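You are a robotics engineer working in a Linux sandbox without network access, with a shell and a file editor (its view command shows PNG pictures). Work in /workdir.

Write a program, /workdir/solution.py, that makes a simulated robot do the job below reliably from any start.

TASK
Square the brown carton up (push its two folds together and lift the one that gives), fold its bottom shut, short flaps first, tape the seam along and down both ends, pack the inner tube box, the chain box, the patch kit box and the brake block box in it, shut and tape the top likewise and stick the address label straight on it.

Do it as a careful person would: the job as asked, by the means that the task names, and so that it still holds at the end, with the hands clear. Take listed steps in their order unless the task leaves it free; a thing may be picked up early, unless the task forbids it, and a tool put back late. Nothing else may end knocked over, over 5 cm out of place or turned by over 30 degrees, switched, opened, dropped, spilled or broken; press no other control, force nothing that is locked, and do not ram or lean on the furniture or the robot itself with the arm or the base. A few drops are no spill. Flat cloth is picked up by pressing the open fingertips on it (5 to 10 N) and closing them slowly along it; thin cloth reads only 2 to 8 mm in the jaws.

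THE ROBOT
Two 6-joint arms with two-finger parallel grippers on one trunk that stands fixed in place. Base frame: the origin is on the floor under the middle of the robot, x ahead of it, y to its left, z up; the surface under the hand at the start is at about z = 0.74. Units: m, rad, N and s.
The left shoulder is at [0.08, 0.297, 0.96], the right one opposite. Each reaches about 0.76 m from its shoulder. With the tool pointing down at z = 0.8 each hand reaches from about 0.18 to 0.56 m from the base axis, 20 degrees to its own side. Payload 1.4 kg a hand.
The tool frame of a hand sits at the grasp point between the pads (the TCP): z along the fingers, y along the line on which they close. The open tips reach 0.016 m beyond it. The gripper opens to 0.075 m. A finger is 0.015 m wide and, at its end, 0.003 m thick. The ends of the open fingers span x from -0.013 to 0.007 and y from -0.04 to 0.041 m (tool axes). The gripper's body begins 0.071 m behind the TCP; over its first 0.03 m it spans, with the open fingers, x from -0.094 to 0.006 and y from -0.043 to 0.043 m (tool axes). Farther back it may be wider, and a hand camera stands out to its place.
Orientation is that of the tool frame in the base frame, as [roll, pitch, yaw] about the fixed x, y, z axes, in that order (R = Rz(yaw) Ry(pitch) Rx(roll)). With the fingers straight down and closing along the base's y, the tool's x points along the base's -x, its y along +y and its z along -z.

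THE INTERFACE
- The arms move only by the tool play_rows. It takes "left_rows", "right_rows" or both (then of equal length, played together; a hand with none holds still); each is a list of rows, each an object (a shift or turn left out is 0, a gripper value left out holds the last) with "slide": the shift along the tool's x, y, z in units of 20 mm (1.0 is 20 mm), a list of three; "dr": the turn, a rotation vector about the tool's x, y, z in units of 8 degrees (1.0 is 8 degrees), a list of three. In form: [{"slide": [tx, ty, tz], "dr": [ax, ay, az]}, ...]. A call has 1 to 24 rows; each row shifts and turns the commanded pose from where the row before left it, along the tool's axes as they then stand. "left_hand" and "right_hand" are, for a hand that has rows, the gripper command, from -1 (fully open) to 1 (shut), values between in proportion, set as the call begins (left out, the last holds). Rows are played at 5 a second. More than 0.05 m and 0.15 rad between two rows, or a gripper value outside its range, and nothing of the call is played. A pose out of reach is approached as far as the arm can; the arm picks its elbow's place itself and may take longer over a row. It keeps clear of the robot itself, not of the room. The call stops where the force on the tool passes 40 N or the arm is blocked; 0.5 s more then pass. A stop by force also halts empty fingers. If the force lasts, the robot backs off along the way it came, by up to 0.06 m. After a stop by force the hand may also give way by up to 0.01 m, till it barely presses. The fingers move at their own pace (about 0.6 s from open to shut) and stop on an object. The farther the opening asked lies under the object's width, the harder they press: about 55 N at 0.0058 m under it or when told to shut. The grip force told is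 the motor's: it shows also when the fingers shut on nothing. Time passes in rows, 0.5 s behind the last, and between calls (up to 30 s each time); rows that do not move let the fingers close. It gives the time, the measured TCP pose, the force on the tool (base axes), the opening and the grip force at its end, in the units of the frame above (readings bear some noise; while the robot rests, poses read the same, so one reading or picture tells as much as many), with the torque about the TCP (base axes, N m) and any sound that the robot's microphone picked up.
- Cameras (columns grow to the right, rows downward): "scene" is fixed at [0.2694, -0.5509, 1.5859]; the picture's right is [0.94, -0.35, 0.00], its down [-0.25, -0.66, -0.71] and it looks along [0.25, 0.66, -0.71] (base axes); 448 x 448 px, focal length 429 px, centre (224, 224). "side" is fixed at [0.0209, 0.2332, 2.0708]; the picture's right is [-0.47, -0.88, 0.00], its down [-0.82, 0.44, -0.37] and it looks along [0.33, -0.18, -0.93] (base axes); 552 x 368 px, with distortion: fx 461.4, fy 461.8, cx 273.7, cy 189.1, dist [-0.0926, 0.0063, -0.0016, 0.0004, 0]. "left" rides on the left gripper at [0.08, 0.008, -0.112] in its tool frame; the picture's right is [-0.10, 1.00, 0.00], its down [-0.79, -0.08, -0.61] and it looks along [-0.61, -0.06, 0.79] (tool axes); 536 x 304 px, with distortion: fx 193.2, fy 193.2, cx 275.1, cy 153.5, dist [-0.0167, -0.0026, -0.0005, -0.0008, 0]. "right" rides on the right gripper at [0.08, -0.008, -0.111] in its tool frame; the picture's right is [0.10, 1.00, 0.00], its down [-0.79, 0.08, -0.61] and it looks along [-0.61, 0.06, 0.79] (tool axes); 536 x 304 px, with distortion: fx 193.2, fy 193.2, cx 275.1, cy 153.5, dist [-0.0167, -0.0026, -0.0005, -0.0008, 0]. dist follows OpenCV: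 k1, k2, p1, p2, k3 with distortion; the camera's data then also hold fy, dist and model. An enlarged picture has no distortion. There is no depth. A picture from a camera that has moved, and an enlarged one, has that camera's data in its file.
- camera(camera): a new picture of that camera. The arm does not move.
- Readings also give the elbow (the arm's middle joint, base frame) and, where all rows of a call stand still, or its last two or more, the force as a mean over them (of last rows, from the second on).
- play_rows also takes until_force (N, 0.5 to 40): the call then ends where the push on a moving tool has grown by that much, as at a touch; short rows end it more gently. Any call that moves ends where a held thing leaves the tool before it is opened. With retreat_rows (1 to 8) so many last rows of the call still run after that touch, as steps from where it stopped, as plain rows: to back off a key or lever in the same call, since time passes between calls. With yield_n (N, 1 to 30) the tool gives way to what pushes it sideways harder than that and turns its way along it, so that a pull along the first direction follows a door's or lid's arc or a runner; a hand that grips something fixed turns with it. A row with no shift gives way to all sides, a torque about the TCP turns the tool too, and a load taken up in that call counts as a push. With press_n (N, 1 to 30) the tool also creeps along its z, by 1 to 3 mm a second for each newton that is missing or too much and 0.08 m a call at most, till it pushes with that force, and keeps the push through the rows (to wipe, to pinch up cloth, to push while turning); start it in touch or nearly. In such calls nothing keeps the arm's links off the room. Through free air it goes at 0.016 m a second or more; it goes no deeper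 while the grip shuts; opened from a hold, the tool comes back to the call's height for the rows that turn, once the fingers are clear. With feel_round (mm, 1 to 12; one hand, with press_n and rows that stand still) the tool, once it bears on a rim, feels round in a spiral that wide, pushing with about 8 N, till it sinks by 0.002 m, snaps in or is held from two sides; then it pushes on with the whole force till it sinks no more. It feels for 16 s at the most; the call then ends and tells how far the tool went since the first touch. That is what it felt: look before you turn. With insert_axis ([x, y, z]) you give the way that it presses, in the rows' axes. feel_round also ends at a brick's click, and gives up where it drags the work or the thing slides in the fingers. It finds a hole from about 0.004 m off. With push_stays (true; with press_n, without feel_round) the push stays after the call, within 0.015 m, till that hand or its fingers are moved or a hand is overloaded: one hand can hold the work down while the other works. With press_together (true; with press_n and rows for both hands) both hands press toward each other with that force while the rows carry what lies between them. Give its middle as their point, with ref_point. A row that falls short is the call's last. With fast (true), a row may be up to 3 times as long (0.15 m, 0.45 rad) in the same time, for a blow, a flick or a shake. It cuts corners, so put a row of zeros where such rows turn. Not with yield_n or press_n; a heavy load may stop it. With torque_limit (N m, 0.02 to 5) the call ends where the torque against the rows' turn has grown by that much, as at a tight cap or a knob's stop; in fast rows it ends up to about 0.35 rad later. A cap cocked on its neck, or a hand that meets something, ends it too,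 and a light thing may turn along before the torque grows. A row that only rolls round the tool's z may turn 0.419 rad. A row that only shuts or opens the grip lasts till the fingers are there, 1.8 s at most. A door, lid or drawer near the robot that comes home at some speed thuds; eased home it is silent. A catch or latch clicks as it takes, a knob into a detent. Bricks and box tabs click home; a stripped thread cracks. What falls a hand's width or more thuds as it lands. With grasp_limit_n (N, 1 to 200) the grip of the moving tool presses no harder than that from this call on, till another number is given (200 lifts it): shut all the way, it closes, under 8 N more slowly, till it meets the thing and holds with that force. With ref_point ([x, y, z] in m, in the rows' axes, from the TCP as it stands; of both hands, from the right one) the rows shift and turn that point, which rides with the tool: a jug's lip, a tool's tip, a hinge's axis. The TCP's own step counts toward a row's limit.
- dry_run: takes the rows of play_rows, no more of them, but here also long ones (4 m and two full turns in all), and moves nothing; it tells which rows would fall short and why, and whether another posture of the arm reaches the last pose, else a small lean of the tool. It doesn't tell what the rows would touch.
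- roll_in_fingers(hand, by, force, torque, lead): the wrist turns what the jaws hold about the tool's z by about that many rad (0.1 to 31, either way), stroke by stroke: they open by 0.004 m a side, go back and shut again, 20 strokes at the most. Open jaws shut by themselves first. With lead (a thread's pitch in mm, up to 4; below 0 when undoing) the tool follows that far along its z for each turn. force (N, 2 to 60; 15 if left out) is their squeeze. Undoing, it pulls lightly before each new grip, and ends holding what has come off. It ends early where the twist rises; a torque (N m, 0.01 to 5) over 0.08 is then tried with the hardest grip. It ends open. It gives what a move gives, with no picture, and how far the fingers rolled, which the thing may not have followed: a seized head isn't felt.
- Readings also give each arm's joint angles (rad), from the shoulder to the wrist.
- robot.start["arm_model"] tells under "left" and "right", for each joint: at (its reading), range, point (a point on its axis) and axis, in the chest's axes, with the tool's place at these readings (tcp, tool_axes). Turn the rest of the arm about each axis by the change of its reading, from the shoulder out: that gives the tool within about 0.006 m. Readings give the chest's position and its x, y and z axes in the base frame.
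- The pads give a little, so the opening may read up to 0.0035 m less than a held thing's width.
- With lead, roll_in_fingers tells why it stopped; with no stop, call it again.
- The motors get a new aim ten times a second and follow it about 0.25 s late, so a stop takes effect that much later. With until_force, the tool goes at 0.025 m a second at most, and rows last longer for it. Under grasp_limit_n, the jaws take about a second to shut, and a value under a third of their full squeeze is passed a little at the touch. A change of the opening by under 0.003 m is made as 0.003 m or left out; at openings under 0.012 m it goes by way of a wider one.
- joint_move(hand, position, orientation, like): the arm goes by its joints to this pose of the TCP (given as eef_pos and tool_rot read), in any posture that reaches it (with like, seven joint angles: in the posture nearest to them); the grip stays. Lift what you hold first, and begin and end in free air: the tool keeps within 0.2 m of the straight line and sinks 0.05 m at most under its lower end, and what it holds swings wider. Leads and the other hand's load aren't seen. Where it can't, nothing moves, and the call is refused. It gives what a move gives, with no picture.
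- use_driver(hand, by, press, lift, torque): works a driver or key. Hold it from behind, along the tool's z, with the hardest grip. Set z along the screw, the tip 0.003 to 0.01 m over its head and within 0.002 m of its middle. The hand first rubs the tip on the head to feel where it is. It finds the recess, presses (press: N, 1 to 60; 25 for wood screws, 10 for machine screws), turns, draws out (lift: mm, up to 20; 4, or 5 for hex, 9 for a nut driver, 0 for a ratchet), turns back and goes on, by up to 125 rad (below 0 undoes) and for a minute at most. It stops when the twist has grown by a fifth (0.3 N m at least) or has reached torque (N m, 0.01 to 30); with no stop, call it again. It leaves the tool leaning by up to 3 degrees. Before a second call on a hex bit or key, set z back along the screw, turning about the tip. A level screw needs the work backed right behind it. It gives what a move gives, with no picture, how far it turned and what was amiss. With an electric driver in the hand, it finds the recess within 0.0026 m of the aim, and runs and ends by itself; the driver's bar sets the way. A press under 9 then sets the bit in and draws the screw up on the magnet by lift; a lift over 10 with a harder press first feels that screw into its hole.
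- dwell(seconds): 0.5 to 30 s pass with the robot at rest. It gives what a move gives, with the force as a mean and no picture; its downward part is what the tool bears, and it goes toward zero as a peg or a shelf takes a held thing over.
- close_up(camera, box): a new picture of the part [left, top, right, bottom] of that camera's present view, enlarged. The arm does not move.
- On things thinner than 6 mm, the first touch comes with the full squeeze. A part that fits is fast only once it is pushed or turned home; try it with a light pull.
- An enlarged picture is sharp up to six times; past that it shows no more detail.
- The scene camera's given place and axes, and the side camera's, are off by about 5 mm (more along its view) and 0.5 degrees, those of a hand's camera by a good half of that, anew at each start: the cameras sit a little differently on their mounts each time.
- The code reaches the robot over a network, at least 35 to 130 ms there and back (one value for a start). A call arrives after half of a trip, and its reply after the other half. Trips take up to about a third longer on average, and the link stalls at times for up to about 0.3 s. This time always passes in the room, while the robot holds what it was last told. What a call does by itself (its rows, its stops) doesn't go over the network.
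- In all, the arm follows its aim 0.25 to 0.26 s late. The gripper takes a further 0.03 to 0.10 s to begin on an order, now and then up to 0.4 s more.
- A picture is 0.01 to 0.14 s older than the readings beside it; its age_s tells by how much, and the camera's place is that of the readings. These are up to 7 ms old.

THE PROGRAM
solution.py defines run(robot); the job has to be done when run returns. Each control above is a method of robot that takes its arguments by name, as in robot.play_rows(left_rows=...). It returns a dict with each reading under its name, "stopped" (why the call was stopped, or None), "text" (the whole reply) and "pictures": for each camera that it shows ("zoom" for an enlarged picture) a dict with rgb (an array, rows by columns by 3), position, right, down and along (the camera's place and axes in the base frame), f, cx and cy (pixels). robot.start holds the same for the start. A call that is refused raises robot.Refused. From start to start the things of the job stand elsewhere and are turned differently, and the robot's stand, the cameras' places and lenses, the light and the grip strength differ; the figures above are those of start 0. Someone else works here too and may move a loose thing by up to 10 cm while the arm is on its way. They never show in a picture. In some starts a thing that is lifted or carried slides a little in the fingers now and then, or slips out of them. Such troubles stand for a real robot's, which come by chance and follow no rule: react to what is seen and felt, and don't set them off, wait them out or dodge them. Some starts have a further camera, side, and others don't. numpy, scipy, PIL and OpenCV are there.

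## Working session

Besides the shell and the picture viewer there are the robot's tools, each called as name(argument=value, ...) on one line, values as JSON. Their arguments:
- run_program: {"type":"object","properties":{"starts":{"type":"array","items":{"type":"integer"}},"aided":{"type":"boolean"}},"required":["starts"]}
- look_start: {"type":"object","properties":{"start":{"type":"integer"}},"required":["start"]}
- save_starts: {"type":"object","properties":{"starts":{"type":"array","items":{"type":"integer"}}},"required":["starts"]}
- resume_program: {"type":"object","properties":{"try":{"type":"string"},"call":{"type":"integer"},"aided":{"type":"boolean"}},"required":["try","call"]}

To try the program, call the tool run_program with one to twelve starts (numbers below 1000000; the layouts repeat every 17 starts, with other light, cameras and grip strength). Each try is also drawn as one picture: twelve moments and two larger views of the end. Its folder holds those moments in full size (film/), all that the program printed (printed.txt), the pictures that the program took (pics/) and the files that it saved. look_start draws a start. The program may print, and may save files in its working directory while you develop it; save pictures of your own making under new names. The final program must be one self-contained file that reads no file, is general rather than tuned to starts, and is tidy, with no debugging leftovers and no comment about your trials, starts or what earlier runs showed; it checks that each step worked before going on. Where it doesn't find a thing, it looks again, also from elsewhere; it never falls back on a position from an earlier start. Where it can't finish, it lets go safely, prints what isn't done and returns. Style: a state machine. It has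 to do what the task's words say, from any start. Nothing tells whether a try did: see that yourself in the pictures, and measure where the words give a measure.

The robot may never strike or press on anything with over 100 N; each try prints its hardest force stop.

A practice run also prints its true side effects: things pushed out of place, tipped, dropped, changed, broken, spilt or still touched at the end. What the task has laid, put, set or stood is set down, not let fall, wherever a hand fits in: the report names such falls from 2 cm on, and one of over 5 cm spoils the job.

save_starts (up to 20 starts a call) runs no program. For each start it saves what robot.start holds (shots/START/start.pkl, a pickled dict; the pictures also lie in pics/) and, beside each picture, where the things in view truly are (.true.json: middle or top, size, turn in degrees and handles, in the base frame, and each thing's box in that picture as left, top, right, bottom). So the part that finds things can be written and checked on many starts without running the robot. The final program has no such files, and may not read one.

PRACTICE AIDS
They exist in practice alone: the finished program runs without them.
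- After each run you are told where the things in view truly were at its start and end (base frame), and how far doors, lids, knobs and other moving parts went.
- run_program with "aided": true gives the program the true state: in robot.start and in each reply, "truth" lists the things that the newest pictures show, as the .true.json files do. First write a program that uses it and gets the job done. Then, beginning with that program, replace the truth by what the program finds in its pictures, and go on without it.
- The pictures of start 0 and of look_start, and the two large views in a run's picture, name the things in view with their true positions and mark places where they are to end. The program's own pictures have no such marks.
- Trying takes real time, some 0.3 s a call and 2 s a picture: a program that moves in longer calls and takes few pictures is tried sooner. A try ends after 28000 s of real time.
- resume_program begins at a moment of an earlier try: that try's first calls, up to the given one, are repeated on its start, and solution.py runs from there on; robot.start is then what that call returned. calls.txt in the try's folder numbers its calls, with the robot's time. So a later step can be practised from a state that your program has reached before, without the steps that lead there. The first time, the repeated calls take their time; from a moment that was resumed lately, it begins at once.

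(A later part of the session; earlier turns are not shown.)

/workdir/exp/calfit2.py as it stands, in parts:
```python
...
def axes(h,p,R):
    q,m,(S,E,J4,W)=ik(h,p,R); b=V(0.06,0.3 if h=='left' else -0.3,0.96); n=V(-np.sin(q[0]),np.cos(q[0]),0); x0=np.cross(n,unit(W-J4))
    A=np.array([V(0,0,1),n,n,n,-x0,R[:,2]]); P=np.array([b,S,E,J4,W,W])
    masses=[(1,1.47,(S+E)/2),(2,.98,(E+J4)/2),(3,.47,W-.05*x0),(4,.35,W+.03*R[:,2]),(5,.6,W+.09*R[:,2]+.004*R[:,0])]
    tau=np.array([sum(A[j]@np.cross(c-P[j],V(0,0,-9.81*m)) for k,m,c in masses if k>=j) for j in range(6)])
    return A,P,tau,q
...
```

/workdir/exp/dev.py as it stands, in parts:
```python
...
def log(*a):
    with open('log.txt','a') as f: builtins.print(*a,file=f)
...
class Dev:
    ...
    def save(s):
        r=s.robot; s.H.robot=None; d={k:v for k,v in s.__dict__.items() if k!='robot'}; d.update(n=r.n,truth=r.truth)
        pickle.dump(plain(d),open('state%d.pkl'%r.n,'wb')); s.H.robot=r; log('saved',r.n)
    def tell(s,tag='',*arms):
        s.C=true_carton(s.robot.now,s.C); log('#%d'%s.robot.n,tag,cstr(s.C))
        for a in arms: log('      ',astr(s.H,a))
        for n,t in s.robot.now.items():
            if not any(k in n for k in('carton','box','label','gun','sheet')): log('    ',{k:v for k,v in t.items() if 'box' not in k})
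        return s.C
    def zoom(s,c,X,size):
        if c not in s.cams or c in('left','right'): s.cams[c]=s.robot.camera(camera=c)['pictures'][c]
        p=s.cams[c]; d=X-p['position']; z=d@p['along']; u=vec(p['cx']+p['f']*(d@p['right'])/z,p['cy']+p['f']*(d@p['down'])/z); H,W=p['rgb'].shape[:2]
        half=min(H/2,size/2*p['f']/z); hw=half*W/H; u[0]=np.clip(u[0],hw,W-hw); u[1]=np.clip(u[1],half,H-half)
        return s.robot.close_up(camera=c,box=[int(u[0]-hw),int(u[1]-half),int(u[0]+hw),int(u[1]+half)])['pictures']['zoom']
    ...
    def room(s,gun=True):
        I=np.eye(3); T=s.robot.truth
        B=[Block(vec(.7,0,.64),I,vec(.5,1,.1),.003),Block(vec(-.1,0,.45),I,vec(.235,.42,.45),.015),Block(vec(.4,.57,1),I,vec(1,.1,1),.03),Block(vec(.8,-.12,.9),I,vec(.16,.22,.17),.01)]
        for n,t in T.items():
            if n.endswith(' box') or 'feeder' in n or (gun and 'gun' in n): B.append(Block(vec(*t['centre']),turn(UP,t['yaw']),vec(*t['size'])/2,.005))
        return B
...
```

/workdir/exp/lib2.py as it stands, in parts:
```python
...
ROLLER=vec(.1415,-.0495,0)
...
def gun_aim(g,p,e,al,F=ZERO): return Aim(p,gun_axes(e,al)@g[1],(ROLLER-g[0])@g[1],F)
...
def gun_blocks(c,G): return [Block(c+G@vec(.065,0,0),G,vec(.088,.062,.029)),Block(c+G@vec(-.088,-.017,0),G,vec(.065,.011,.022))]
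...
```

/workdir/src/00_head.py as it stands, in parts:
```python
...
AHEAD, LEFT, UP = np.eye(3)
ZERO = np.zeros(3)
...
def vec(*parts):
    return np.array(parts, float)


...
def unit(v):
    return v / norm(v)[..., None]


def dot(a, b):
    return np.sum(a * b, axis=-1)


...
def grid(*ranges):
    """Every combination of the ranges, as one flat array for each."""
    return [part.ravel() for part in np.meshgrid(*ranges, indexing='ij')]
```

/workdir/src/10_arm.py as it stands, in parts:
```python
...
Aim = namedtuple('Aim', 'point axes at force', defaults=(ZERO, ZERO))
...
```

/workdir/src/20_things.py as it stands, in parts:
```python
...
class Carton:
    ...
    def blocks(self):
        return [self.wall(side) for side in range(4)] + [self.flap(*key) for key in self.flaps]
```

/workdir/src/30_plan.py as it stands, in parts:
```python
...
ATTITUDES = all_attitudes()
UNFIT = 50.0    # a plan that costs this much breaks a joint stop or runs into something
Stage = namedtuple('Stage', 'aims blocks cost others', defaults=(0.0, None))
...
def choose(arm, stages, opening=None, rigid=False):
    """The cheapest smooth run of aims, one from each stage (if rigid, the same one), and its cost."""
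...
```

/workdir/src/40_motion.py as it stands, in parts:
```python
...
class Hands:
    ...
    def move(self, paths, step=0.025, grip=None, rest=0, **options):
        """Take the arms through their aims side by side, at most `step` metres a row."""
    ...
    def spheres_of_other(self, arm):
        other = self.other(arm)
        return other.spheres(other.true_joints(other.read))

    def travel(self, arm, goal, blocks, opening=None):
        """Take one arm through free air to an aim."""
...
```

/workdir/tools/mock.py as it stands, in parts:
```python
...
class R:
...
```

```bash
cd /workdir && cat exp/dev.py exp/lib2.py; cat tools/mk.sh tools/res.sh tools/mock.py
```

```text
# ---- dev helpers
import pickle, builtins, traceback, time
np.set_printoptions(precision=3, suppress=True, linewidth=170)
def log(*a):
    with open('log.txt','a') as f: builtins.print(*a,file=f)
class Spy:
    def __init__(s,robot,n=0):
        s.r=robot; s.start=robot.start; s.Refused=robot.Refused; s.n=n; s.truth={}; s.now={}; s.see(robot.start)
    def see(s,r):
        if r.get('truth'): s.now={t['name']:t for t in r['truth']}; s.truth.update(s.now)
    def __getattr__(s,name):
        def f(**k):
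            s.n+=1
            try: r=getattr(s.r,name)(**k)
            except s.Refused as e: log('   #%d refused'%s.n,e); raise
            s.see(r)
            known=('time_s','left_','right_','chest','left joints','right joints','stops so far','hardest press','stopped')
            ex=[l for l in r['text'].split('\n') if l and not l.startswith(known) and 'times; it has' not in l and l!='taken']
            if (ex or r['stopped']) and name!='dry_run': log('   #%d'%s.n,r['stopped'],ex)
            return r
        return f
NAMES=('left','back','right','front')
def true_carton(T,C):
    th=C.corner; fl={}
    for n in('left','right'):
        if 'brown carton %s wall'%n in T: th=T['brown carton %s wall'%n]['now']
    if 'brown carton back wall' in T: th=180-T['brown carton back wall']['now']
    for i,n in enumerate(NAMES):
        for e,en in((TOP,'top'),(BOTTOM,'bottom')):
            t=T.get('brown carton %s %s flap'%(n,en))
            if t: fl[i,e]=t['now']
    mk=lambda x:C.changed(x[:3],rotation(x[3:])@C.axes,th,fl)
    def res(x):
        c=mk(x); o=[]
        for i,n in enumerate(NAMES):
            t=T.get('brown carton'+('' if n=='front' else ' %s wall'%n))
            if t: o+=list(c.wall(i).centre-t['centre'])
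            for e,en in((TOP,'top'),(BOTTOM,'bottom')):
                t=T.get('brown carton %s %s flap'%(n,en))
                if t: o+=list(c.hinge(i,e)-t['pivot'])
        return np.r_[o,1e-4*x[3:],1e-4*(x[:3]-C.centre)]
    best=None
    for x0 in(ZERO,vec(0,1.5,0),vec(0,-1.5,0),vec(3,0,0),vec(0,0,3)):
        r=least_squares(res,np.r_[C.centre,x0])
        if best is None or r.cost<best.cost: best=r
        if r.cost<1e-4: break
    return mk(best.x)
def cstr(C): return '%s yaw %.0f/%.0f z %s th %.0f '%(C.centre,bearing(C.axes[:,0]),np.arcsin(C.axes[2,0])/DEG,C.axes[:,2].round(2),C.corner)+' '.join('%s%d=%.0f'%('TB'[e<0],i,a) for (i,e),a in C.flaps.items() if abs(a)>2)
def astr(H,arm):
    m=arm.measured(arm.aim.at)
    return '%s %s err %s dq %s F %s w %.4f'%(arm.name[0],m.point,np.round((m.point-arm.aim.point)*1e3).astype(int),((arm.sent-arm.read)/DEG).round(1),arm.push(arm.aim.at).round(1),H.width(arm))
MOCK=False
class Unp(pickle.Unpickler):
    def find_class(s,m,n):
        return globals()[n] if n in globals() and not m.startswith(('numpy','scipy','builtins','collections')) else super().find_class(m,n)
def plain(o):
    "strip our classes, so that pickle need not import this module"
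    t=type(o)
    if t.__name__ in globals() and globals()[t.__name__] is t and t.__module__==plain.__module__:
        return ('#',t.__name__,plain(tuple(o)) if isinstance(o,tuple) else plain(o.__dict__))
    if t is dict: return {k:plain(v) for k,v in o.items()}
    if t in(list,tuple): return t(plain(v) for v in o)
    return o
def rich(o):
    t=type(o)
    if t is tuple and len(o)==3 and isinstance(o[0],str) and o[0]=='#':
        c=globals()[o[1]]
        if issubclass(c,tuple): return c(*rich(o[2]))
        x=c.__new__(c); x.__dict__.update(rich(o[2]))
        if o[1]=='Hands': x.arms=(x.left,x.right)
        return x
    if t is dict: return {k:rich(v) for k,v in o.items()}
    if t in(list,tuple): return t(rich(v) for v in o)
    return o
def load_state(f): return rich(pickle.load(open(f,'rb')))
class Dev:
    "experiment context"
    def __init__(s,robot,state):
        d=load_state(state) if state else dict(n=0,truth={},cams=robot.start['pictures'],C=(vec(.4,-.12,.746),np.array([[0,0,1.],[1,0,0],[0,1,0]]),2*DEG)); s.robot=Spy(robot,d['n'])
        if 'H' in d: s.__dict__.update(d); s.H.robot=s.robot; s.robot.truth={**d['truth'],**s.robot.truth}
        else:
            s.H=Hands(s.robot); s.cams=d['cams']; c=d.get('C') or (vec(.4,-.12,.8),np.array([[0,0,1.],[1,0,0],[0,1,0]]),1.5); s.C=Carton(c[0],c[1],c[2]/DEG); s.robot.truth={**d['truth'],**s.robot.truth}
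            CAL={'right':(vec(-.6,-.1,-.1,-1.2,2.1,-1.2)*DEG,vec(-.002,-.002,0)),'left':(vec(.6,.1,-.2,2.9,-1.3,-1.4)*DEG,vec(.014,.004,0))}
            for a in s.H.arms:
                a.offset,a.shift=CAL[a.name]; s.H.restart(a); a.sent=a.wanted=a.joints(*d['sent'][a.name]) if 'sent' in d else a.read; a.opening=s.H.width(a)
                if state and 'sent' not in d and not MOCK: s.robot.joint_move(hand=a.name,position=list(robot.start[a.name+'_eef_pos']),orientation=list(robot.start[a.name+'_tool_rot']))
    def save(s):
        r=s.robot; s.H.robot=None; d={k:v for k,v in s.__dict__.items() if k!='robot'}; d.update(n=r.n,truth=r.truth)
        pickle.dump(plain(d),open('state%d.pkl'%r.n,'wb')); s.H.robot=r; log('saved',r.n)
    def tell(s,tag='',*arms):
        s.C=true_carton(s.robot.now,s.C); log('#%d'%s.robot.n,tag,cstr(s.C))
        for a in arms: log('      ',astr(s.H,a))
        for n,t in s.robot.now.items():
            if not any(k in n for k in('carton','box','label','gun','sheet')): log('    ',{k:v for k,v in t.items() if 'box' not in k})
        return s.C
    def zoom(s,c,X,size):
        if c not in s.cams or c in('left','right'): s.cams[c]=s.robot.camera(camera=c)['pictures'][c]
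        p=s.cams[c]; d=X-p['position']; z=d@p['along']; u=vec(p['cx']+p['f']*(d@p['right'])/z,p['cy']+p['f']*(d@p['down'])/z); H,W=p['rgb'].shape[:2]
        half=min(H/2,size/2*p['f']/z); hw=half*W/H; u[0]=np.clip(u[0],hw,W-hw); u[1]=np.clip(u[1],half,H-half)
        return s.robot.close_up(camera=c,box=[int(u[0]-hw),int(u[1]-half),int(u[0]+hw),int(u[1]+half)])['pictures']['zoom']
    def look(s,X=None,size=.45):
        for c in('scene','side'): s.zoom(c,s.C.centre+.04*UP if X is None else X,size)
    def room(s,gun=True):
        I=np.eye(3); T=s.robot.truth
        B=[Block(vec(.7,0,.64),I,vec(.5,1,.1),.003),Block(vec(-.1,0,.45),I,vec(.235,.42,.45),.015),Block(vec(.4,.57,1),I,vec(1,.1,1),.03),Block(vec(.8,-.12,.9),I,vec(.16,.22,.17),.01)]
        for n,t in T.items():
            if n.endswith(' box') or 'feeder' in n or (gun and 'gun' in n): B.append(Block(vec(*t['centre']),turn(UP,t['yaw']),vec(*t['size'])/2,.005))
        return B
def poke(n,t,roll,pit=0):
    "tool leaning t from the wall plane into horizontal direction n; roll 0: camera toward the wall, 180: outward"
    z=n*np.sin(t*DEG)-UP*np.cos(t*DEG); return turn(n,pit)@axes_from(z,n*np.cos(t*DEG)+UP*np.sin(t*DEG))@turn(UP,roll)
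def touch(p,n,A,F=0): return Aim(p,A,TIP_CORNERS[np.argmax(n@A@TIP_CORNERS.T)],F*n)
def inflap(C,side,end,arm):
    f=C.flap(side,end); return np.round((arm.measured(arm.aim.at).point-C.hinge(side,end))@f.axes*1e3).astype(int)
def inwall(C,side,arm):
    f=C.wall(side); m=arm.measured(arm.aim.at); return '%s az %.0f lean %.0f F %.1f'%(np.round((m.point-f.centre)@f.axes*1e3).astype(int),bearing(-f.axes[:,0]@m.axes),np.arccos(-m.axes[:,2]@f.axes[:,0])/DEG,-arm.push()@f.axes[:,0])
def fold_plan(D,arm,C,side,end,angles,r=.062,lat=0,others=None):
    stages=[]; u=unit(C.wall(side).centre-C.centre); a0=C.flaps[side,end]
    for i,a in enumerate(angles):
        c=C.changed(flaps={(k,end):max(a,C.flaps[k,end]) for k in (side,(side+2)%4)})
        f=c.flap(side,end); n=f.axes[:,0]
        p=C.hinge(side,end)+r*(UP*np.cos(a*DEG)-u*np.sin(a*DEG))+n*BOARD/2+lat*f.axes[:,1]
        lean=np.arccos(-ATTITUDES[:,:,2]@n)/DEG
        att=ATTITUDES[(lean<70)&((lean>50)&(np.abs(ATTITUDES[:,:,0]@n)<.3)|(a>25))]
        aims=touch_aims(p,-n,att,np.clip(a-a0,0,20)/5)
        blocks=D.room()[:3]+[b._replace(margin=.004) for b in c.blocks()[:4]]+[c.flap(k,end)._replace(margin=-.01 if k==side or c.flaps[k,end]>80 else .004) for k in range(4)]
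        blocks.append(Block(C.centre-.2*u,axes_from(UP,u),vec(.2,.5,.6),.008))
        stages.append(Stage(aims,blocks,.3*(-att[:,:,2]@n)*(a<60),others if i==len(angles)-1 else None))
    return choose(arm,stages,0)
def pinch_plan(D,arm,poses,side,end,others=None,leave=.05):
    lat,tilt,flip=grid(np.linspace(-.096,.096,7),np.arange(-80,81,5),[-1,1]); st=[]
    z=-turn(AHEAD,tilt)@UP; A=axes_from(z,np.cross(AHEAD,z)*flip[:,None]); p=.018*UP+lat[:,None]*LEFT
    for c,back in [(poses[0],.05)]+[(c,0) for c in poses]+[(poses[-1],leave)]:
        f=c.flap(side,end); st.append(Stage(Aim(f.centre+(p+back*UP)@f.axes.T,f.axes@A),D.room()[:3]+c.blocks()+[f._replace(half=f.half+back*AHEAD)],0,others))
    return choose(arm,st,.014,True)
def span_plan(D,arm,C,side,end,away):
    u=unit(C.wall(side).centre-C.centre); o=C.wall(away).axes[:,0]; lean,flip=grid(np.arange(-50,51,5),[-1,1]); z=turn(u,lean)@-UP; A=axes_from(z,np.cross(u,z)*flip[:,None]); st=[]
    for a in(30,50,65,80,95):
        p=C.hinge(side,end)+.0725*(UP*np.cos(a*DEG)-u*np.sin(a*DEG))-.039*u+BOARD/2*UP-.005*o
        B=D.room()[:3]+C.blocks()[:4]+[C.flap(away,end,45*(a>90)),C.flap(4-away,end)]
        st.append(Stage(Aim(p,A,touch_aims(p,-UP,A).at*vec(1,0,1),-UP*np.clip(a-60,0,30)/6),B))
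    return choose(arm,st,OPEN,True)
def park(H,a,B): H.travel(a,a.aim_of(vec(a.side*(40 if a.side<0 else 0),-10,105,75,0,0)*DEG),B)
def js(a,P): return (a.solve(P)/DEG).round()
ROLLER=vec(.1415,-.0495,0)
GUN_SPHERES=np.array([[.037+.028*np.cos(a),.01+.028*np.sin(a),0,.027] for a in np.arange(6)*np.pi/3]+[[x,-.017,0,.02] for x in(-.135,-.1)]+[[.11,-.03,0,.024]])
def gun_axes(e,al):
    al=np.asarray(al,float)[...,None]*DEG; return axes_from(np.cross(UP,e),-e*np.cos(al)-UP*np.sin(al))
def grasp_of(tilt,flip=False):
    return vec(-.082+.001*tilt if not flip else -.06,-.017,-.002),turn(LEFT,-tilt)@DOWN@turn(UP,180*flip)
def gun_aim(g,p,e,al,F=ZERO): return Aim(p,gun_axes(e,al)@g[1],(ROLLER-g[0])@g[1],F)
def hold_gun(R,g):
    R.cargo=np.c_[(GUN_SPHERES[:,:3]-g[0])@g[1],GUN_SPHERES[:,3]]; R.weight=(2.2,(vec(.03,0,0)-g[0])@g[1]); R.opening=.02
def seam_plan(D,arm,C,side,end,along,others=None,op=.06):
    u=C.wall(side).axes[:,0]; d=C.axes[:,0]*np.sign(C.axes[1,0]); r=.08175-op/2
    lean,side_lean,flip=grid(np.arange(-50,51,5),[-5,0,5],[-1,1]); z=turn(d,side_lean)@turn(u,lean)@-UP; A=axes_from(z,np.cross(u,z)*flip[:,None]); st=[]
    for a,up in((-12,.045),(-12,0),(0,0),(15,0),(30,0),(45,0),(58,0),(75,0),(90,0)):
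        p=C.hinge(side,end)+r*(UP*np.cos(a*DEG)-u*np.sin(a*DEG))-op/2*u+(BOARD/2+up)*UP+along*d
        B=D.room()[:3]+C.blocks()[:4]+[C.flap(side,end,max(a,0))._replace(margin=-.008)]+[C.flap(4-side,end,max(a+25,65))._replace(margin=-.008)]
        st.append(Stage(Aim(p,A,touch_aims(p,-UP,A).at*vec(1,0,1),-C.flap(side,end,a).axes[:,0]*np.clip(a,0,90)/10),B,.1*np.abs(side_lean),others if a<60 else None))
    return choose(arm,st,op,True)
def across(C):
    u=C.axes[:,1]; d=C.axes[:,0]; lean,side_lean,flip=grid(np.arange(-50,51,5),[-5,0,5],[-1,1]); z=turn(d,side_lean)@turn(u,lean)@-UP
    return axes_from(z,np.cross(u,z)*flip[:,None]),.1*np.abs(side_lean)
def arc(C,side,end,a,r,along=0):
    f=C.flap(side,end,a); return C.hinge(side,end)+f.axes@vec(BOARD/2,0,r)+along*C.axes[:,0]
def gun_blocks(c,G): return [Block(c+G@vec(.065,0,0),G,vec(.088,.062,.029)),Block(c+G@vec(-.088,-.017,0),G,vec(.065,.011,.022))]
def gunstr(D,g,R):
    m=R.measured((ROLLER-g[0])@g[1]); G=m.axes@g[1].T; t=[v for k,v in D.robot.now.items() if 'gun' in k]; o=m.point-G@ROLLER
    return 'roller %s z %s dq %s F %s w %.4f'%(m.point,G[:,2].round(2),((R.sent-R.read)/DEG).round(1),R.push(m.at).round(1),D.H.width(R))+(' slip %s %s'%tuple(np.round((vec(*x)-o-G@k)@G*1e3).astype(int) for x,k in((t[0]['centre'],ZERO),(t[0]['handles'][0],vec(-.093,-.017,0)))) if t else '')
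#!/bin/bash
cd /workdir; cat src/*.py exp/dev.py "$@" > solution.py; python3 -m py_compile solution.py
#!/bin/bash
cd /workdir; L=$(tools/last.sh); rm -f view/a.png; echo $L; cat $L/log.txt; tail -5 $L/printed.txt; python3 tools/mont.py view/a.png ${1:-3} ${2:-1} $(ls $L/pics/*.png 2>/dev/null | grep -v /000_) 2>/dev/null
"runs solution.py against an ideal robot without physics: tools/mock.py state.pkl|start"
import sys,os,pickle,time; sys.path.insert(0,'/workdir')
import solution as S
from solution import *
import __main__
arg=sys.argv[1]
if arg.isdigit(): st=pickle.load(open('/workdir/shots/%s/start.pkl'%arg,'rb'))
else:
    d=load_state(os.path.abspath(arg)); st=d['last'] if 'last' in d else d['H'].reply
os.chdir('/tmp'); open('log.txt','w')
class R:
    class Refused(Exception): pass
    def __init__(s):
        s.start=s.last=dict(st); s.rows=0; s.calls=0
        s.pose={h:(np.array(st[h+'_eef_pos']),Rotation.from_euler('xyz',st[h+'_tool_rot']).as_matrix()) for h in('left','right')}
        if not arg.isdigit():
            if 'sent' in d: s.pose=dict(d['sent'])
            else: s.pose={a.name:a.chain(a.sent)[:2] for a in d['H'].arms}
    def play_rows(s,**k):
        r=dict(s.last); r['stopped']=None; r['text']=''; s.calls+=1; s.rows+=max(len(k.get(h+'_rows',[])) for h in s.pose)
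        for h in s.pose:
            p,A=s.pose[h]
            for w in k.get(h+'_rows',[]):
                assert norm(vec(*w['slide']))*.02<=.05 and norm(vec(*w['dr']))*8*DEG<=.15,w
                p=p+A@vec(*w['slide'])*.02; A=A@rotation(vec(*w['dr'])*8*DEG)
            s.pose[h]=p,A; r[h+'_eef_pos']=p; r[h+'_tool_rot']=Rotation.from_matrix(A).as_euler('xyz')
            if h+'_hand' in k: r[h+'_gripper_width']=(1-k[h+'_hand'])/2*.075
        s.last=r; return r
    def dwell(s,**k): return s.last
    camera=dwell
for n in('look','zoom','save'): setattr(Dev,n,lambda *a,**k:None)
S.log=print; S.MOCK=True
r=R(); t=time.time(); run(r); print('mock ok: %d calls %d rows ~%.0f s, cpu %.1f'%(r.calls,r.rows,r.rows*.2+r.calls*.7,time.time()-t))
```

```bash
cd /workdir && cat exp/e30.py exp/e31.py exp/e32.py && cat runs/070_start14/log.txt
```

```text
def run(robot):
    D=Dev(robot,'/workdir/runs/067_start14/state143.pkl'); H=D.H; L,R=H.arms
    C=D.tell('start'); B=D.room()[:4]+C.blocks(); c=vec(.448,-.433,.769); G=turn(UP,5)
    g=grasp_of(20); at=lambda c,G,h=0:Aim(c+G@g[0]+h*UP,G@g[1])
    H.travel(R,at(c,G,.07),B+gun_blocks(c,G),.055); H.settle(R); H.move({R:at(c,G)},step=.012); H.move({},grip={R:0},rest=4); hold_gun(R,g)
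    piv=c+G@vec(.08,0,0); way=[(piv+turn(UP,a)@(c-piv),turn(UP,a)@G) for a in(0,15,30,45)]; c,G=way[-1]
    H.move({R:[at(*w,.008) for w in way]+[at(c,G)]},step=.015); log(gunstr(D,g,R)); R.cargo=R.cargo[:0]; R.weight=(0,ZERO)
    H.move({},grip={R:.055},rest=3); H.move({R:at(c,G,.08)})
    g=grasp_of(5,True); log(js(R,at(c,G)))
    H.travel(R,at(c,G,.07),B+gun_blocks(c,G),.055); H.settle(R); H.move({R:at(c,G)},step=.012); H.move({},grip={R:0},rest=4); hold_gun(R,g)
    H.move({R:at(c,G,.08)},step=.015); D.zoom('scene',c+.08*UP,.4); log(gunstr(D,g,R)); D.g=g; D.gun=c,G; D.save()
    e=C.axes[:,0]; top=(C.hinge(0,BOTTOM)+C.hinge(2,BOTTOM))/2; top[2]=.9236
    p=top-.15*e-.06*UP; H.travel(R,gun_aim(g,p,e,85),B); H.settle(R); log(gunstr(D,g,R),js(R,R.aim)); D.look(p+.05*UP); D.robot.camera(camera='right'); D.robot.camera(camera='left'); D.save()
def run(robot):
    D=Dev(robot,'/workdir/runs/068_start14/state167.pkl'); H=D.H; L,R=H.arms
    C=D.tell('start'); g=D.g; e=C.axes[:,0]; top=C.centre*vec(1,1,0)+.9236*UP; hold=L.aim
    def go(s,h,al,Fe,Fu,tag='',brace=0):
        H.move({R:gun_aim(g,top+s*e+h*UP,e,al,Fe*e+Fu*UP),L:hold._replace(force=hold.force-brace*e)},step=.005); D.tell(tag); log('     ',s,h,gunstr(D,g,R))
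    go(-.1255,-.06,85,0,0); go(-.1255,-.06,85,4,0,brace=1); go(-.1255,-.045,85,4,1,brace=1);go(-.1255,-.03,85,4,1,brace=1); go(-.1255,0,85,4,1,brace=1); D.look(top-.1*e,.3)
    go(-.122,.0085,85,3,-2); go(-.1135,.012,85,1,-5); go(-.08,.012,85,1,-5);  go(-.04,.012,85,1,-5); D.look(top-.1*e,.3); D.save()
def run(robot):
    D=Dev(robot,'/workdir/runs/069_start14/state180.pkl'); H=D.H; L,R=H.arms
    C=D.tell('start'); g=D.g; e=C.axes[:,0]; top=C.centre*vec(1,1,0)+.9236*UP; hold=L.aim
    def go(s,h,al,Fe,Fu,tag=''):
        H.move({R:gun_aim(g,top+s*e+h*UP,e,al,Fe*e+Fu*UP)},step=.008); D.tell(tag); log('     ',s,h,al,gunstr(D,g,R),js(R,R.aim) if MOCK else '',clearance(*R.spheres(R.solve(R.aim)),[],H.spheres_of_other(R)).round(3))
    go(-.01,.012,90,1,-4)
    H.move({L:[hold._replace(force=ZERO),shifted(hold,.03*UP+.03*LEFT)]},step=.01); D.tell('left off')
    H.travel(L,L.aim_of(vec(10,-25,80,80,0,0)*DEG),D.room()+C.blocks())
    go(.05,.012,70,1,-4); go(.1,.012,60,1,-4); D.save(); go(.1135,.012,57,.5,-2); go(.122,.0085,55,0,-1); go(.1255,0,52,0,-1); D.look(top+.1*e,.35); D.save()
    go(.1255,-.02,46,-.3,-1); go(.1255,-.04,44,-.3,-1); go(.1255,-.055,44,-.3,-1); D.look(top+.1*e,.35); D.robot.camera(camera='left'); D.save()
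    go(.1255,-.058,52,-.3,-1); go(.132,-.06,62,-.3,-1); go(.145,-.06,75,-.3,-1); D.look(top+.1*e,.35);  go(.19,-.06,75,0,0); D.look(top+.1*e,.35); D.robot.camera(camera='left'); D.save()
#180 start [ 0.405 -0.05   0.871] yaw 90/0 z [-0.  0. -1.] th 88 B0=90 B1=90 B2=90 B3=90
   #181 None ['heard: rip']
#181  [ 0.405 -0.05   0.871] yaw 90/0 z [-0.  0. -1.] th 88 B0=90 B1=90 B2=90 B3=90
      -0.01 0.012 90 roller [ 0.401 -0.055  0.932] z [-1.   -0.    0.01] dq [-0.4  0.2  0.1  0.   0.4  0.5] F [ 3.9  1.2 -6.1] w 0.0217 slip [-3 -2  1] [-4 -2  3]  0.039
#182 left off [ 0.404 -0.05   0.871] yaw 90/0 z [-0.  0. -1.] th 88 B0=90 B1=90 B2=90 B3=90
   #184 None ['heard: rip, rip, rip']
#184  [ 0.403 -0.05   0.871] yaw 90/0 z [ 0.  0. -1.] th 88 B0=90 B1=90 B2=90 B3=90
      0.05 0.012 70 roller [0.404 0.009 0.935] z [-1.   -0.01  0.  ] dq [-0.2  0.4  0.1  0.5 -0.   0.1] F [ 2.2 -0.4 -4.7] w 0.0217 slip [-2 -1  1] [-3 -2  4]  0.162
   #185 None ['heard: rip']
#185  [ 0.403 -0.049  0.872] yaw 90/-0 z [-0.   -0.01 -1.  ] th 88 B0=90 B1=90 B2=90 B3=90
      0.1 0.012 60 roller [0.407 0.056 0.936] z [-1.   -0.01 -0.01] dq [-0.1  0.5 -0.3  1.1  0.1  2.3] F [-0.4  0.  -5.4] w 0.0217 slip [-1 -1  1] [-2 -2  3]  0.066
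saved 185
#186  [ 0.403 -0.05   0.871] yaw 90/0 z [ 0.  0. -1.] th 88 B0=90 B1=90 B2=90 B3=90
      0.1135 0.012 57 roller [0.406 0.08  0.928] z [-1.   -0.01  0.  ] dq [-0.1 -0.3  0.   0.1 -1.3 -2.6] F [ 0.6 -1.   0.2] w 0.0217 slip [ 0 -2  1] [-1 -3  3]  0.039
#187  [ 0.403 -0.05   0.871] yaw 90/0 z [ 0.  0. -1.] th 88 B0=90 B1=90 B2=90 B3=90
      0.122 0.0085 55 roller [0.404 0.08  0.929] z [-1.    0.    0.01] dq [-0.1 -0.5  1.2 -1.5 -1.3 -3.6] F [ 1.7 -1.   1.1] w 0.0217 slip [ 1 -3  0] [ 0 -2  3]  0.023
#188  [ 0.403 -0.05   0.871] yaw 90/0 z [ 0.  0. -1.] th 88 B0=90 B1=90 B2=90 B3=90
      0.1255 0 52 roller [0.402 0.083 0.921] z [-1.    0.    0.01] dq [-0.2 -0.8  1.9 -2.4 -1.2 -3.9] F [ 2.5 -1.   1.5] w 0.0217 slip [ 0 -2  0] [ 0 -3  2]  0.011
saved 190
#191  [ 0.403 -0.05   0.871] yaw 90/0 z [ 0.  0. -1.] th 88 B0=90 B1=90 B2=90 B3=90
      0.1255 -0.02 46 roller [0.405 0.083 0.901] z [-1.    0.   -0.01] dq [-0.2  0.4 -1.1  0.4 -1.3 -2.4] F [ 0.7 -1.1 -0.3] w 0.0217 slip [ 2 -2  0] [ 1 -2  3]  0.013
#192  [ 0.403 -0.05   0.871] yaw 90/0 z [ 0.  0. -1.] th 88 B0=90 B1=90 B2=90 B3=90
      0.1255 -0.04 44 roller [0.404 0.082 0.88 ] z [-1.    0.01 -0.  ] dq [-0.1 -0.3  0.6 -0.7 -0.9 -2.7] F [ 0.9 -0.8  0.2] w 0.0217 slip [ 1 -2  0] [ 1 -2  2]  0.024
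#193  [ 0.403 -0.05   0.871] yaw 90/0 z [ 0.  0. -1.] th 88 B0=90 B1=90 B2=90 B3=90
      0.1255 -0.055 44 roller [0.403 0.08  0.869] z [-1.    0.01 -0.  ] dq [-0.2 -0.4  0.7 -1.6 -1.  -2.7] F [ 1.4 -0.8  0.4] w 0.0217 slip [ 2 -2  0] [ 1 -3  1]  0.035
saved 196
#197  [ 0.403 -0.05   0.871] yaw 90/-0 z [-0. -0. -1.] th 88 B0=90 B1=90 B2=90 B3=90
      0.1255 -0.058 52 roller [0.404 0.078 0.861] z [-1.  0.  0.] dq [-0.3 -0.9  0.2 -1.1  0.  -0.7] F [ 2.2 -0.2 -0.4] w 0.0217 slip [ 1 -4  2] [ 1 -6  4]  0.044
#198  [ 0.403 -0.055  0.871] yaw 90/-0 z [-0. -0. -1.] th 88 B0=90 B1=90 B2=90 B3=90
      0.132 -0.06 62 roller [0.404 0.084 0.861] z [-1.   -0.    0.01] dq [-0.3 -0.5 -0.  -1.3 -0.4 -0.7] F [ 2.3 -0.3 -0.7] w 0.0217 slip [ 1 -5  2] [ 1 -5  4]  0.06
#199  [ 0.403 -0.065  0.871] yaw 91/0 z [ 0.  0. -1.] th 88 B0=90 B1=90 B2=90 B3=90
      0.145 -0.06 75 roller [0.404 0.095 0.86 ] z [-1.   -0.    0.01] dq [-0.2 -0.8  0.3 -1.8 -0.4 -0.6] F [ 1.3  0.  -0.2] w 0.0217 slip [ 1 -5  1] [ 0 -5  4]  0.095
   #202 None ['heard: snap']
#202  [ 0.403 -0.065  0.871] yaw 91/-0 z [-0. -0. -1.] th 88 B0=90 B1=90 B2=90 B3=90
      0.19 -0.06 75 roller [0.404 0.143 0.864] z [-1.  0.  0.] dq [-0.  -0.  -0.2 -0.9 -1.4 -0.7] F [ 0.9 -0.4 -0.4] w 0.0217 slip [ 1 -3  0] [ 0 -3  2]  0.052
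saved 205
```

```bash
cd /workdir && cat exp/e22.py exp/e25.py exp/e27.py exp/e29.py; cat runs/069_start14/log.txt
```

```text
def cone(n,leans):
    le,az,ro=grid(leans,np.arange(0,360,5),np.arange(0,360,5))
    return axes_from(n,UP+.1*AHEAD)@turn(UP,az)@turn(LEFT,le)@turn(UP,ro)
def carry_plan(D,arm,poses,side,F,spot=ZERO):
    C=poses[0]; w=C.wall(side); u=unit(C.centre-w.centre); A=cone(u,[57,60]); A=A[np.abs(A[:,:,0]@u+.05)<.2]; st=[]
    p=w.centre+w.axes@(spot+vec(BOARD/2,0,0))
    at=touch_aims(p,u,A).at
    for c,gap in [(C,.025)]+[(c,0) for c in poses]+[(poses[-1],.025)]:
        M=c.axes@C.axes.T
        aims=Aim(c.centre+M@(p-C.centre-gap*u),M@A,at,M@u*F*(gap==0))
        st.append(Stage(aims,D.room()[:3]+D.room()[4:]))
    return choose(arm,st,0,True)
def run(robot):
    D=Dev(robot,'/workdir/runs/016_start14/state76.pkl'); H=D.H; L,R=H.arms
    C=D.tell('start',L,R); poses=[C]
    for a in np.arange(0,91,10):
        h=.1312*np.sin(a*DEG)+.0835*np.cos(a*DEG)
        poses.append(C.changed(vec(C.centre[0]-.02*a/90,C.centre[1]+.08*a/90,TABLE+h+.012),turn(LEFT,a)@C.axes))
    poses.append(poses[-1].changed(poses[-1].centre-.014*UP))
    P={}
    for a,s in((L,0),(R,2)): P[a],c=carry_plan(D,a,poses,s,8); log(c,(a.solve(P[a][0])/DEG).round(),(a.solve(P[a][-1])/DEG).round(),P[a][0].axes[:,2])
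    B=D.room()[:3]+D.room()[4:]+C.blocks()
    for a in P: H.travel(a,P[a][0],B,0)
    H.settle(L,R); D.tell('ready',L,R)
    H.move({a:P[a][1]._replace(force=ZERO) for a in P},step=.006); D.tell('touch',L,R)
    H.move({a:P[a][1] for a in P},step=.004); D.tell('squeeze',L,R); D.look()
    for i in range(2,len(poses)):
        H.move({a:P[a][i] for a in P},step=.008); c=D.tell('carry %d'%(i*10-20)); log('     ',inwall(c,0,L),inwall(c,2,R),*[((a.sent-a.read)/DEG).round(1) for a in P])
        if c.corner<75: return
    H.move({a:P[a][-2] for a in P},step=.005); D.tell('down',L,R); D.look(); D.P=[P[L],P[R]]; D.save()
    H.move({a:[P[a][-2]._replace(force=ZERO),P[a][-1]] for a in P},step=.006); D.tell('free'); D.save()
def run(robot):
    D=Dev(robot,'/workdir/runs/059_start14/state98.pkl'); H=D.H; L,R=H.arms
    C=D.tell('start'); side=1; angles=[-20,0,10,20,30,45,60,75,90,105,115,105]
    K,ck=span_plan(D,L,C,0,BOTTOM,side); log(ck,js(L,K[-1]),K[-1].axes[:,2])
    pl,cl=fold_plan(D,L,C,0,BOTTOM,angles); pr,cr=fold_plan(D,R,C,2,BOTTOM,angles,r=.052,others=L.spheres(L.solve(K[-1]),OPEN)); log(cl,cr,js(R,pr[-1]),pr[-1].axes[:,2],clearance(*R.spheres(R.solve(pr[-1]),0),[],L.spheres(L.solve(K[-1]),OPEN)))
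    B=D.room()[:3]+C.blocks()
    H.travel(L,pl[0],B); H.travel(R,pr[0],B); H.settle(L,R)
    H.move({L:pl[1:],R:pr[1:]},step=.008); D.tell('folded',L,R)
    H.move({L:pl[-3:3:-1]}); c=D.tell('left off')
    C=C.changed(flaps={(0,BOTTOM):60,(2,BOTTOM):105}) if MOCK else c
    K,ck=span_plan(D,L,C,0,BOTTOM,side)
    H.travel(L,K[0],D.room()[:3]+C.blocks(),OPEN); H.settle(L); H.move({L:K[1:]},step=.008); D.tell('span',L,R); D.look()
    H.move({R:shifted(pr[-1],-.07*pr[-1].axes[:,2]+.03*UP)}); c=D.tell('right off',L); D.save()
    C=C.changed(flaps={(0,BOTTOM):90,(2,BOTTOM):90}) if MOCK else c
    poses=[C.changed(flaps={(side,BOTTOM):a}) for a in(0,15,30,45,22)]
    P,c=pinch_plan(D,R,poses,side,BOTTOM,L.spheres(L.solve(K[-1]))); log(c,js(R,P[1]))
    H.travel(R,P[0],D.room()[:3]+C.blocks(),.03); H.settle(R)
    H.move({R:P[1]},step=.012); H.move({},grip={R:0},rest=3); D.tell('pinched',R); D.look()
    for p in P[2:-1]: H.move({R:p},step=.008); D.tell('bent',R)
    H.move({},grip={R:.03},rest=2); H.move({R:P[-1],L:shifted(K[-1],.09*UP)}); C=D.tell('free'); D.look(); D.save()
    if MOCK: C=poses[-1]
    best=None
    for a in(L,R):
        for side in(1,3):
            for yaw in(87,-93):
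                poses=[C.changed(C.centre+(vec(.38,-.06,C.centre[2])-C.centre)*k,turn(UP,yaw*k)@C.axes) for k in np.linspace(0,1,8)]
                P,c=pinch_plan(D,a,poses,side,BOTTOM); c+=.05*norm(a.solve(P[1])-a.solve(P[-2]))
                if best is None or c<=best[0]: best=c,a,P,poses
    c,a,P,poses=best; B=D.room()[:3]+C.blocks(); log('swivel',a.name,c); park(H,H.other(a),B)
    H.travel(a,P[0],B,.03); H.settle(a); H.move({a:P[1]},step=.012); H.move({},grip={a:0},rest=3)
    H.move({a:P[2:-1]},step=.015); H.move({},grip={a:.03},rest=2); H.move({a:P[-1]}); C=D.tell('turned')
    if MOCK: C=poses[-1]
    sl=1 if C.wall(1).axes[1,0]>0 else 3; P={}
    for a,s in((L,sl),(R,4-sl)):
        a0=C.flaps[s,BOTTOM]; P[a],c=fold_plan(D,a,C,s,BOTTOM,[a0-20]+list(a0+(90-a0)*vec(0,.1,.25,.45,.65,.85,1))); log('cost',c)
    B=D.room()[:3]+C.blocks()
    for a in(R,L): H.travel(a,P[a][0],B,0)
    H.settle(L,R); D.save()
    for i in range(1,8):
        H.move({a:P[a][i] for a in P},step=.006); c=D.tell('at %d'%i); log('      ',inflap(c,sl,BOTTOM,L),inflap(c,4-sl,BOTTOM,R),L.push().round(1),R.push().round(1))
        if not MOCK and norm(L.push())>14: D.look(); return
    D.look(); D.save()
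    H.move({a:P[a][::-1] for a in P},step=.02); D.tell('free'); D.look(); D.save()
def run(robot):
    D=Dev(robot,'/workdir/runs/062_start14/state114.pkl'); H=D.H; L,R=H.arms
    C=D.tell('start'); side=1; K=L.aim
    poses=[C.changed(flaps={(side,BOTTOM):a}) for a in(0,15,30,45,55,67)]
    P,c=pinch_plan(D,R,poses,side,BOTTOM,L.spheres(L.solve(K)),0); log(c,js(R,P[1]),js(R,P[-2]),P[1].point,P[1].axes[:,2])
    S,c=seam_plan(D,L,poses[-1],3,BOTTOM,.05,R.spheres(R.solve(P[-2]),.03)); log(c,js(L,S[0]),js(L,S[-1]),S[0].axes[:,2],S[0].axes[:,0])
    H.travel(R,P[0],D.room()[:3]+C.blocks(),.03); H.settle(R)
    H.move({R:P[1]},step=.012); H.move({},grip={R:0},rest=3); H.move({R:P[2:-2]},step=.008); D.tell('bent',R)
    H.move({L:shifted(K,.1*UP-.01*AHEAD)}); H.move({R:P[-2]},step=.008); C=D.tell('left out',R); D.save()
    if MOCK: C=poses[-1]
    H.travel(L,S[0],D.room()[:3]+C.blocks(),.06); H.settle(L); H.move({L:S[1:3]},step=.01)
    for s in S[3:7]: H.move({L:s},step=.008); D.tell('near',L)
    D.look()
    H.move({},grip={R:.014},rest=2); D.tell('open'); H.move({R:shifted(P[-2],-.07*LEFT)},step=.01); D.tell('right out')
    H.move({L:S[7:]},step=.008); D.tell('shut',L)
    for F in(12,16): H.move({L:S[-1]._replace(force=-F*UP)},step=.008); D.tell('F',L)
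    park(H,R,D.room()[:3]+D.C.blocks()); D.tell(); D.look(); D.save()
def run(robot):
    D=Dev(robot,'/workdir/runs/064_start14/state121.pkl'); H=D.H; L,R=H.arms
    C=D.tell('start'); B=D.room()[:3]
    poses=[C.changed(flaps={(3,BOTTOM):a}) for a in(0,15,30,45,58,68,38)]
    P,c=pinch_plan(D,L,poses,3,BOTTOM,H.spheres_of_other(L)); log(c,js(L,P[1]),js(L,P[-3]),P[1].point,P[1].axes[:,2])
    H.travel(L,P[0],B+C.blocks(),.03); H.settle(L); H.move({L:P[1]},step=.012); H.move({},grip={L:0},rest=3); D.tell('pinch',L)
    H.move({L:P[2:-2]},step=.008); D.tell('bent',L); H.move({L:P[-2]}); H.move({},grip={L:.025},rest=2); H.move({L:P[-1]}); C=D.tell('free')
    if MOCK: C=poses[-1]
    A,k=across(C); k=k+2*np.maximum(A[:,2,2]+.87,0); st=[]; ops=[]; u=C.wall(3).axes[:,0]; D.save()
    for a,up,F in((27,.05,0),(27,0,0),(42,0,2),(55,0,4),(68,0,5),(80,0,6),(90,0,8)):
        p=arc(C,3,BOTTOM,a,.06,.07); op=min(OPEN,(p-arc(C,1,BOTTOM,max(a,66),.06))@u); ops.append(op)
        st.append(Stage(Aim(p-op/2*u+up*UP,A,touch_aims(p,-UP,A).at*vec(1,0,1),-F*C.flap(3,BOTTOM,a).axes[:,0]-(a>60)*4*C.flap(1,BOTTOM,a).axes[:,0]),B+C.blocks()[:4],k,H.spheres_of_other(L) if a<70 else None))
    S,c=choose(L,st,OPEN,True); log(c,js(L,S[-1]),S[-1].axes[:,2],S[-1].axes[:,0],vec(*ops))
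    H.travel(L,S[0],B+C.blocks(),OPEN); H.settle(L)
    for s,op in zip(S[1:5],ops[1:5]): H.move({L:s},step=.008,grip={L:op}); D.tell('on',L)
    H.move({},grip={R:.022},rest=2); D.tell('open'); H.move({R:shifted(R.aim,-.07*LEFT)},step=.01); D.tell('right out')
    for s,op in zip(S[5:],ops[5:]): H.move({L:s},step=.008,grip={L:op}); D.tell('shut',L)
    park(H,R,B+D.C.blocks()); D.tell('',L); D.look(); D.save()
#167 start [ 0.404 -0.05   0.871] yaw 90/0 z [-0.  0. -1.] th 88 B0=90 B1=90 B2=90 B3=90
#168  [ 0.404 -0.05   0.871] yaw 90/0 z [-0.  0. -1.] th 88 B0=90 B1=90 B2=90 B3=90
      -0.1255 -0.06 roller [ 0.404 -0.177  0.863] z [-1.    0.02  0.  ] dq [-0.2  0.1 -0.3 -4.8 -0.1  0. ] F [ 6.4  0.4 -5. ] w 0.0217 slip [-3 -1 -1] [-3 -1  2]
#169  [ 0.405 -0.05   0.871] yaw 89/0 z [-0.  0. -1.] th 88 B0=90 B1=90 B2=90 B3=90
      -0.1255 -0.06 roller [ 0.406 -0.173  0.868] z [-1.    0.   -0.01] dq [ 0.1 -0.4 -0.2 -7.9  4.6  5.8] F [ 3.8  4.7 -2.8] w 0.0217 slip [-2  2  0] [-3  1  2]
   #170 None ['heard: rip']
#170  [ 0.405 -0.05   0.871] yaw 90/0 z [-0.  0. -1.] th 88 B0=90 B1=90 B2=90 B3=90
      -0.1255 -0.045 roller [ 0.408 -0.172  0.885] z [-1.    0.   -0.02] dq [-0.  -0.7 -0.1 -6.9  4.3  6.3] F [ 2.9  4.7 -2.4] w 0.0217 slip [-3  2  0] [-2  1  3]
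   #171 None ['heard: rip']
#171  [ 0.405 -0.05   0.871] yaw 90/0 z [-0.  0. -1.] th 88 B0=90 B1=90 B2=90 B3=90
      -0.1255 -0.03 roller [ 0.41  -0.172  0.902] z [-1.    0.   -0.02] dq [ 0.1 -0.5 -0.3 -6.2  4.3  6.3] F [ 1.3  4.6 -1.2] w 0.0217 slip [-2  3  0] [-3  1  2]
   #172 None ['heard: rip']
#172  [ 0.405 -0.05   0.871] yaw 90/0 z [-0.  0. -1.] th 88 B0=90 B1=90 B2=90 B3=90
      -0.1255 0 roller [ 0.418 -0.126  0.948] z [-1.   -0.06 -0.08] dq [ 0.1 -0.  -0.8 -2.5 -0.1  0.4] F [-0.6  0.   0.6] w 0.0217 slip [-4 -2  0] [-4 -2  2]
#175  [ 0.405 -0.05   0.871] yaw 90/0 z [-0.  0. -1.] th 88 B0=90 B1=90 B2=90 B3=90
      -0.122 0.0085 roller [ 0.403 -0.143  0.932] z [-1.   -0.04  0.  ] dq [-0.1 -0.1 -0.3 -1.7 -0.6 -1. ] F [ 0.1 -0.5 -0.3] w 0.0217 slip [-3 -2  0] [-4 -3  3]
#176  [ 0.405 -0.05   0.871] yaw 90/0 z [-0.  0. -1.] th 88 B0=90 B1=90 B2=90 B3=90
      -0.1135 0.012 roller [ 0.399 -0.149  0.931] z [-1.   -0.02  0.02] dq [-0.   0.1  0.6  2.2 -1.1 -2.8] F [ 0.6 -1.2 -3.8] w 0.0217 slip [-5 -2  0] [-6 -2  4]
   #177 None ['heard: rip']
#177  [ 0.405 -0.05   0.871] yaw 90/0 z [-0.  0. -1.] th 88 B0=90 B1=90 B2=90 B3=90
      -0.08 0.012 roller [ 0.401 -0.124  0.931] z [-1.   -0.    0.01] dq [ 0.   0.2  0.4  0.6 -0.1 -0. ] F [ 1.9  0.4 -4.8] w 0.0217 slip [-4 -1  0] [-4 -1  4]
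   #178 None ['heard: rip, rip']
#178  [ 0.405 -0.05   0.871] yaw 90/0 z [-0.  0. -1.] th 88 B0=90 B1=90 B2=90 B3=90
      -0.04 0.012 roller [ 0.401 -0.084  0.932] z [-1.   -0.    0.01] dq [-0.3  0.3  0.1  0.9  0.3  0.4] F [ 3.4  0.7 -6.4] w 0.0217 slip [-4 -1  1] [-5 -1  3]
saved 180
```

```bash
cd /workdir && cat >> exp/lib2.py <<'EOF'
def peek(D,arm,X,direction,B,dist=.25,size=.25):
    cam=vec(.08,.008*arm.side,-.112); al=unit(vec(-.61,-.06*arm.side,.79))
    offs=np.array([unit(al+k*vec(-.79,0,-.61)+j*LEFT) for k in(-.4,0) for j in(-.6,0,.6)]); i,j=grid(np.arange(len(ATTITUDES)),np.arange(len(offs)))
    A=ATTITUDES[i]; v=dot(A,offs[j][:,None,:]); ok=v@unit(direction)>.7
    P,c=choose(arm,[Stage(Aim(X,A[ok],cam+dist*offs[j][ok]),[b._replace(margin=b.margin+.015) for b in B],8*(1-v[ok]@unit(direction)),D.H.spheres_of_other(arm))],None,True); log('peek',c)
    if c<UNFIT: D.H.travel(arm,P[0],B); D.zoom(arm.name,X,size)
EOF
cat > exp/e33.py <<'EOF'
def run(robot):
    D=Dev(robot,'/workdir/runs/070_start14/state205.pkl'); H=D.H; L,R=H.arms
    C=D.tell('start'); g=D.g; e=C.axes[:,0]; top=C.centre*vec(1,1,0)+.9236*UP; c,G=D.gun
    B=D.room(False)+C.blocks(); at=lambda c,G,h=0:Aim(c+G@g[0]+h*UP,G@g[1])
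    H.move({R:gun_aim(g,top+.19*e+.06*UP,e,75)},step=.02); D.zoom('scene',top+.19*e+.06*UP,.15)
    H.travel(R,at(c,G,.08),B); H.move({R:at(c,G)},step=.012); R.cargo=R.cargo[:0]; R.weight=(0,ZERO)
    H.move({},grip={R:.055},rest=3); H.move({R:at(c,G,.08)}); D.tell('gun down')
    peek(D,L,top+.11*e-.03*UP,-e-.5*UP+.5*AHEAD,B,.25,.2)
    peek(D,R,c+G@ROLLER,-UP,B+gun_blocks(c,G),.2,.12)
    D.save()
EOF
tools/mk.sh exp/lib2.py exp/e33.py && python3 tools/mock.py runs/070_start14/state205.pkl
```

```text
#205 start [ 0.403 -0.065  0.871] yaw 91/-0 z [-0. -0. -1.] th 88 B0=90 B1=90 B2=90 B3=90
#211 gun down [ 0.403 -0.065  0.871] yaw 91/-0 z [-0. -0. -1.] th 88 B0=90 B1=90 B2=90 B3=90
peek 0.004630998232725503
peek 0.002591470683857011
mock ok: 8 calls 78 rows ~21 s, cpu 0.4
```

resume_program(try="070_start14", call=205, aided=true)

```text
start 14: the program ran to its end; ended at 386 s after 13 calls; force stops 0; side effects: none; picture: runs/071_start14/film.png
truly, at the start (base frame, m): brown carton middle [0.4, -0.04, 0.742], turned -90.0 degrees; inner tube box middle [0.32, 0.155, 0.761], turned 2.0 degrees; brown carton inside top [0.355, -0.04, 0.823], turned -90.0 degrees; chain box middle [0.298, 0.248, 0.755], turned 59.0 degrees; patch kit box middle [0.45, 0.15, 0.752], turned -93.0 degrees; brake block box middle [0.423, 0.265, 0.755], turned -76.0 degrees; address label middle [0.575, 0.19, 0.815], turned -90.0 degrees; brown carton left bottom flap middle [0.313, -0.01, 0.748], turned to 0.0 degrees (shut 90.0, open 0.0); brown carton front bottom flap middle [0.309, -0.04, 0.742], turned to 0.0 degrees (shut 90.0, open 0.0); brown carton back bottom flap middle [0.309, -0.2, 0.751], turned to 0.0 degrees (shut 90.0, open 0.0); brown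 carton left wall middle [0.4, -0.01, 0.748], turned to 2.0 degrees (shut 90.0, open 0.0); brown carton right bottom flap middle [0.312, -0.23, 0.745], turned to -0.0 degrees (shut 90.0, open 0.0); brown carton back wall middle [0.4, -0.2, 0.751], turned to 178.0 degrees (shut 90.0, open 0.0); brown carton right wall middle [0.4, -0.23, 0.745], turned to 2.0 degrees (shut 90.0, open 0.0); brown carton left top flap middle [0.487, -0.01, 0.748], turned to 0.0 degrees (shut 90.0, open 0.0); brown carton front top flap middle [0.491, -0.04, 0.742], turned to 0.0 degrees (shut 90.0, open 0.0)
truly, at the end (base frame, m): brown carton middle [0.321, -0.063, 0.871], turned -89.0 degrees; inner tube box middle [0.32, 0.155, 0.761], turned 2.0 degrees; brown carton inside top [0.403, -0.062, 0.916], turned -89.0 degrees; chain box middle [0.298, 0.248, 0.755], turned 59.0 degrees; patch kit box middle [0.45, 0.15, 0.752], turned -93.0 degrees; brake block box middle [0.423, 0.265, 0.755], turned -76.0 degrees; address label middle [0.575, 0.19, 0.815], turned -90.0 degrees; brown carton left wall middle [0.402, 0.047, 0.871], turned to 88.2 degrees (shut 90.0, open 0.0); red tape gun middle [0.478, -0.486, 0.769], turned 49.0 degrees; brown carton left bottom flap middle [0.401, 0.006, 0.918], turned to 90.0 degrees (shut 90.0, open 0.0); brown carton left top flap middle [0.402, 0.047, 0.784], turned to 0.0 degrees (shut 90.0, open 0.0); label feeder middle [0.601, 0.19, 0.777], turned -90.0 degrees; brown carton front bottom flap middle [0.362, -0.063, 0.922], turned to 90.3 degrees (shut 90.0, open 0.0); brown carton back bottom flap middle [0.444, -0.067, 0.922], turned to 90.3 degrees (shut 90.0, open 0.0); brown carton back wall middle [0.485, -0.066, 0.871], turned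 to 91.8 degrees (shut 90.0, open 0.0); brown carton front top flap middle [0.321, -0.063, 0.78], turned to -0.5 degrees (shut 90.0, open 0.0)
truly, parts that move: brown carton left bottom flap turns from 90 (shut) to 0 (open) degrees: 0 at the start, 0 to 90 on the way, 90 at the end; brown carton front bottom flap turns from 90 (shut) to 0 (open) degrees: 0 at the start, 0 to 90.3 on the way, 90.3 at the end; brown carton back bottom flap turns from 90 (shut) to 0 (open) degrees: 0 at the start, 0 to 90.3 on the way, 90.3 at the end; brown carton left wall turns from 90 (shut) to 0 (open) degrees: 2 at the start, 2 to 88.2 on the way, 88.2 at the end; brown carton right bottom flap turns from 90 (shut) to 0 (open) degrees: -0 at the start, -0 to 90 on the way, 90 at the end; brown carton back wall turns from 90 (shut) to 0 (open) degrees: 178 at the start, 91.8 to 178 on the way, 91.8 at the end; brown carton right wall turns from 90 (shut) to 0 (open) degrees: 2 at the start, 2 to 88.2 on the way, 88.2 at the end; brown carton left top flap turns from 90 (shut) to 0 (open) degrees: 0 at the start, 0 to 0 on the way, 0 at the end
```

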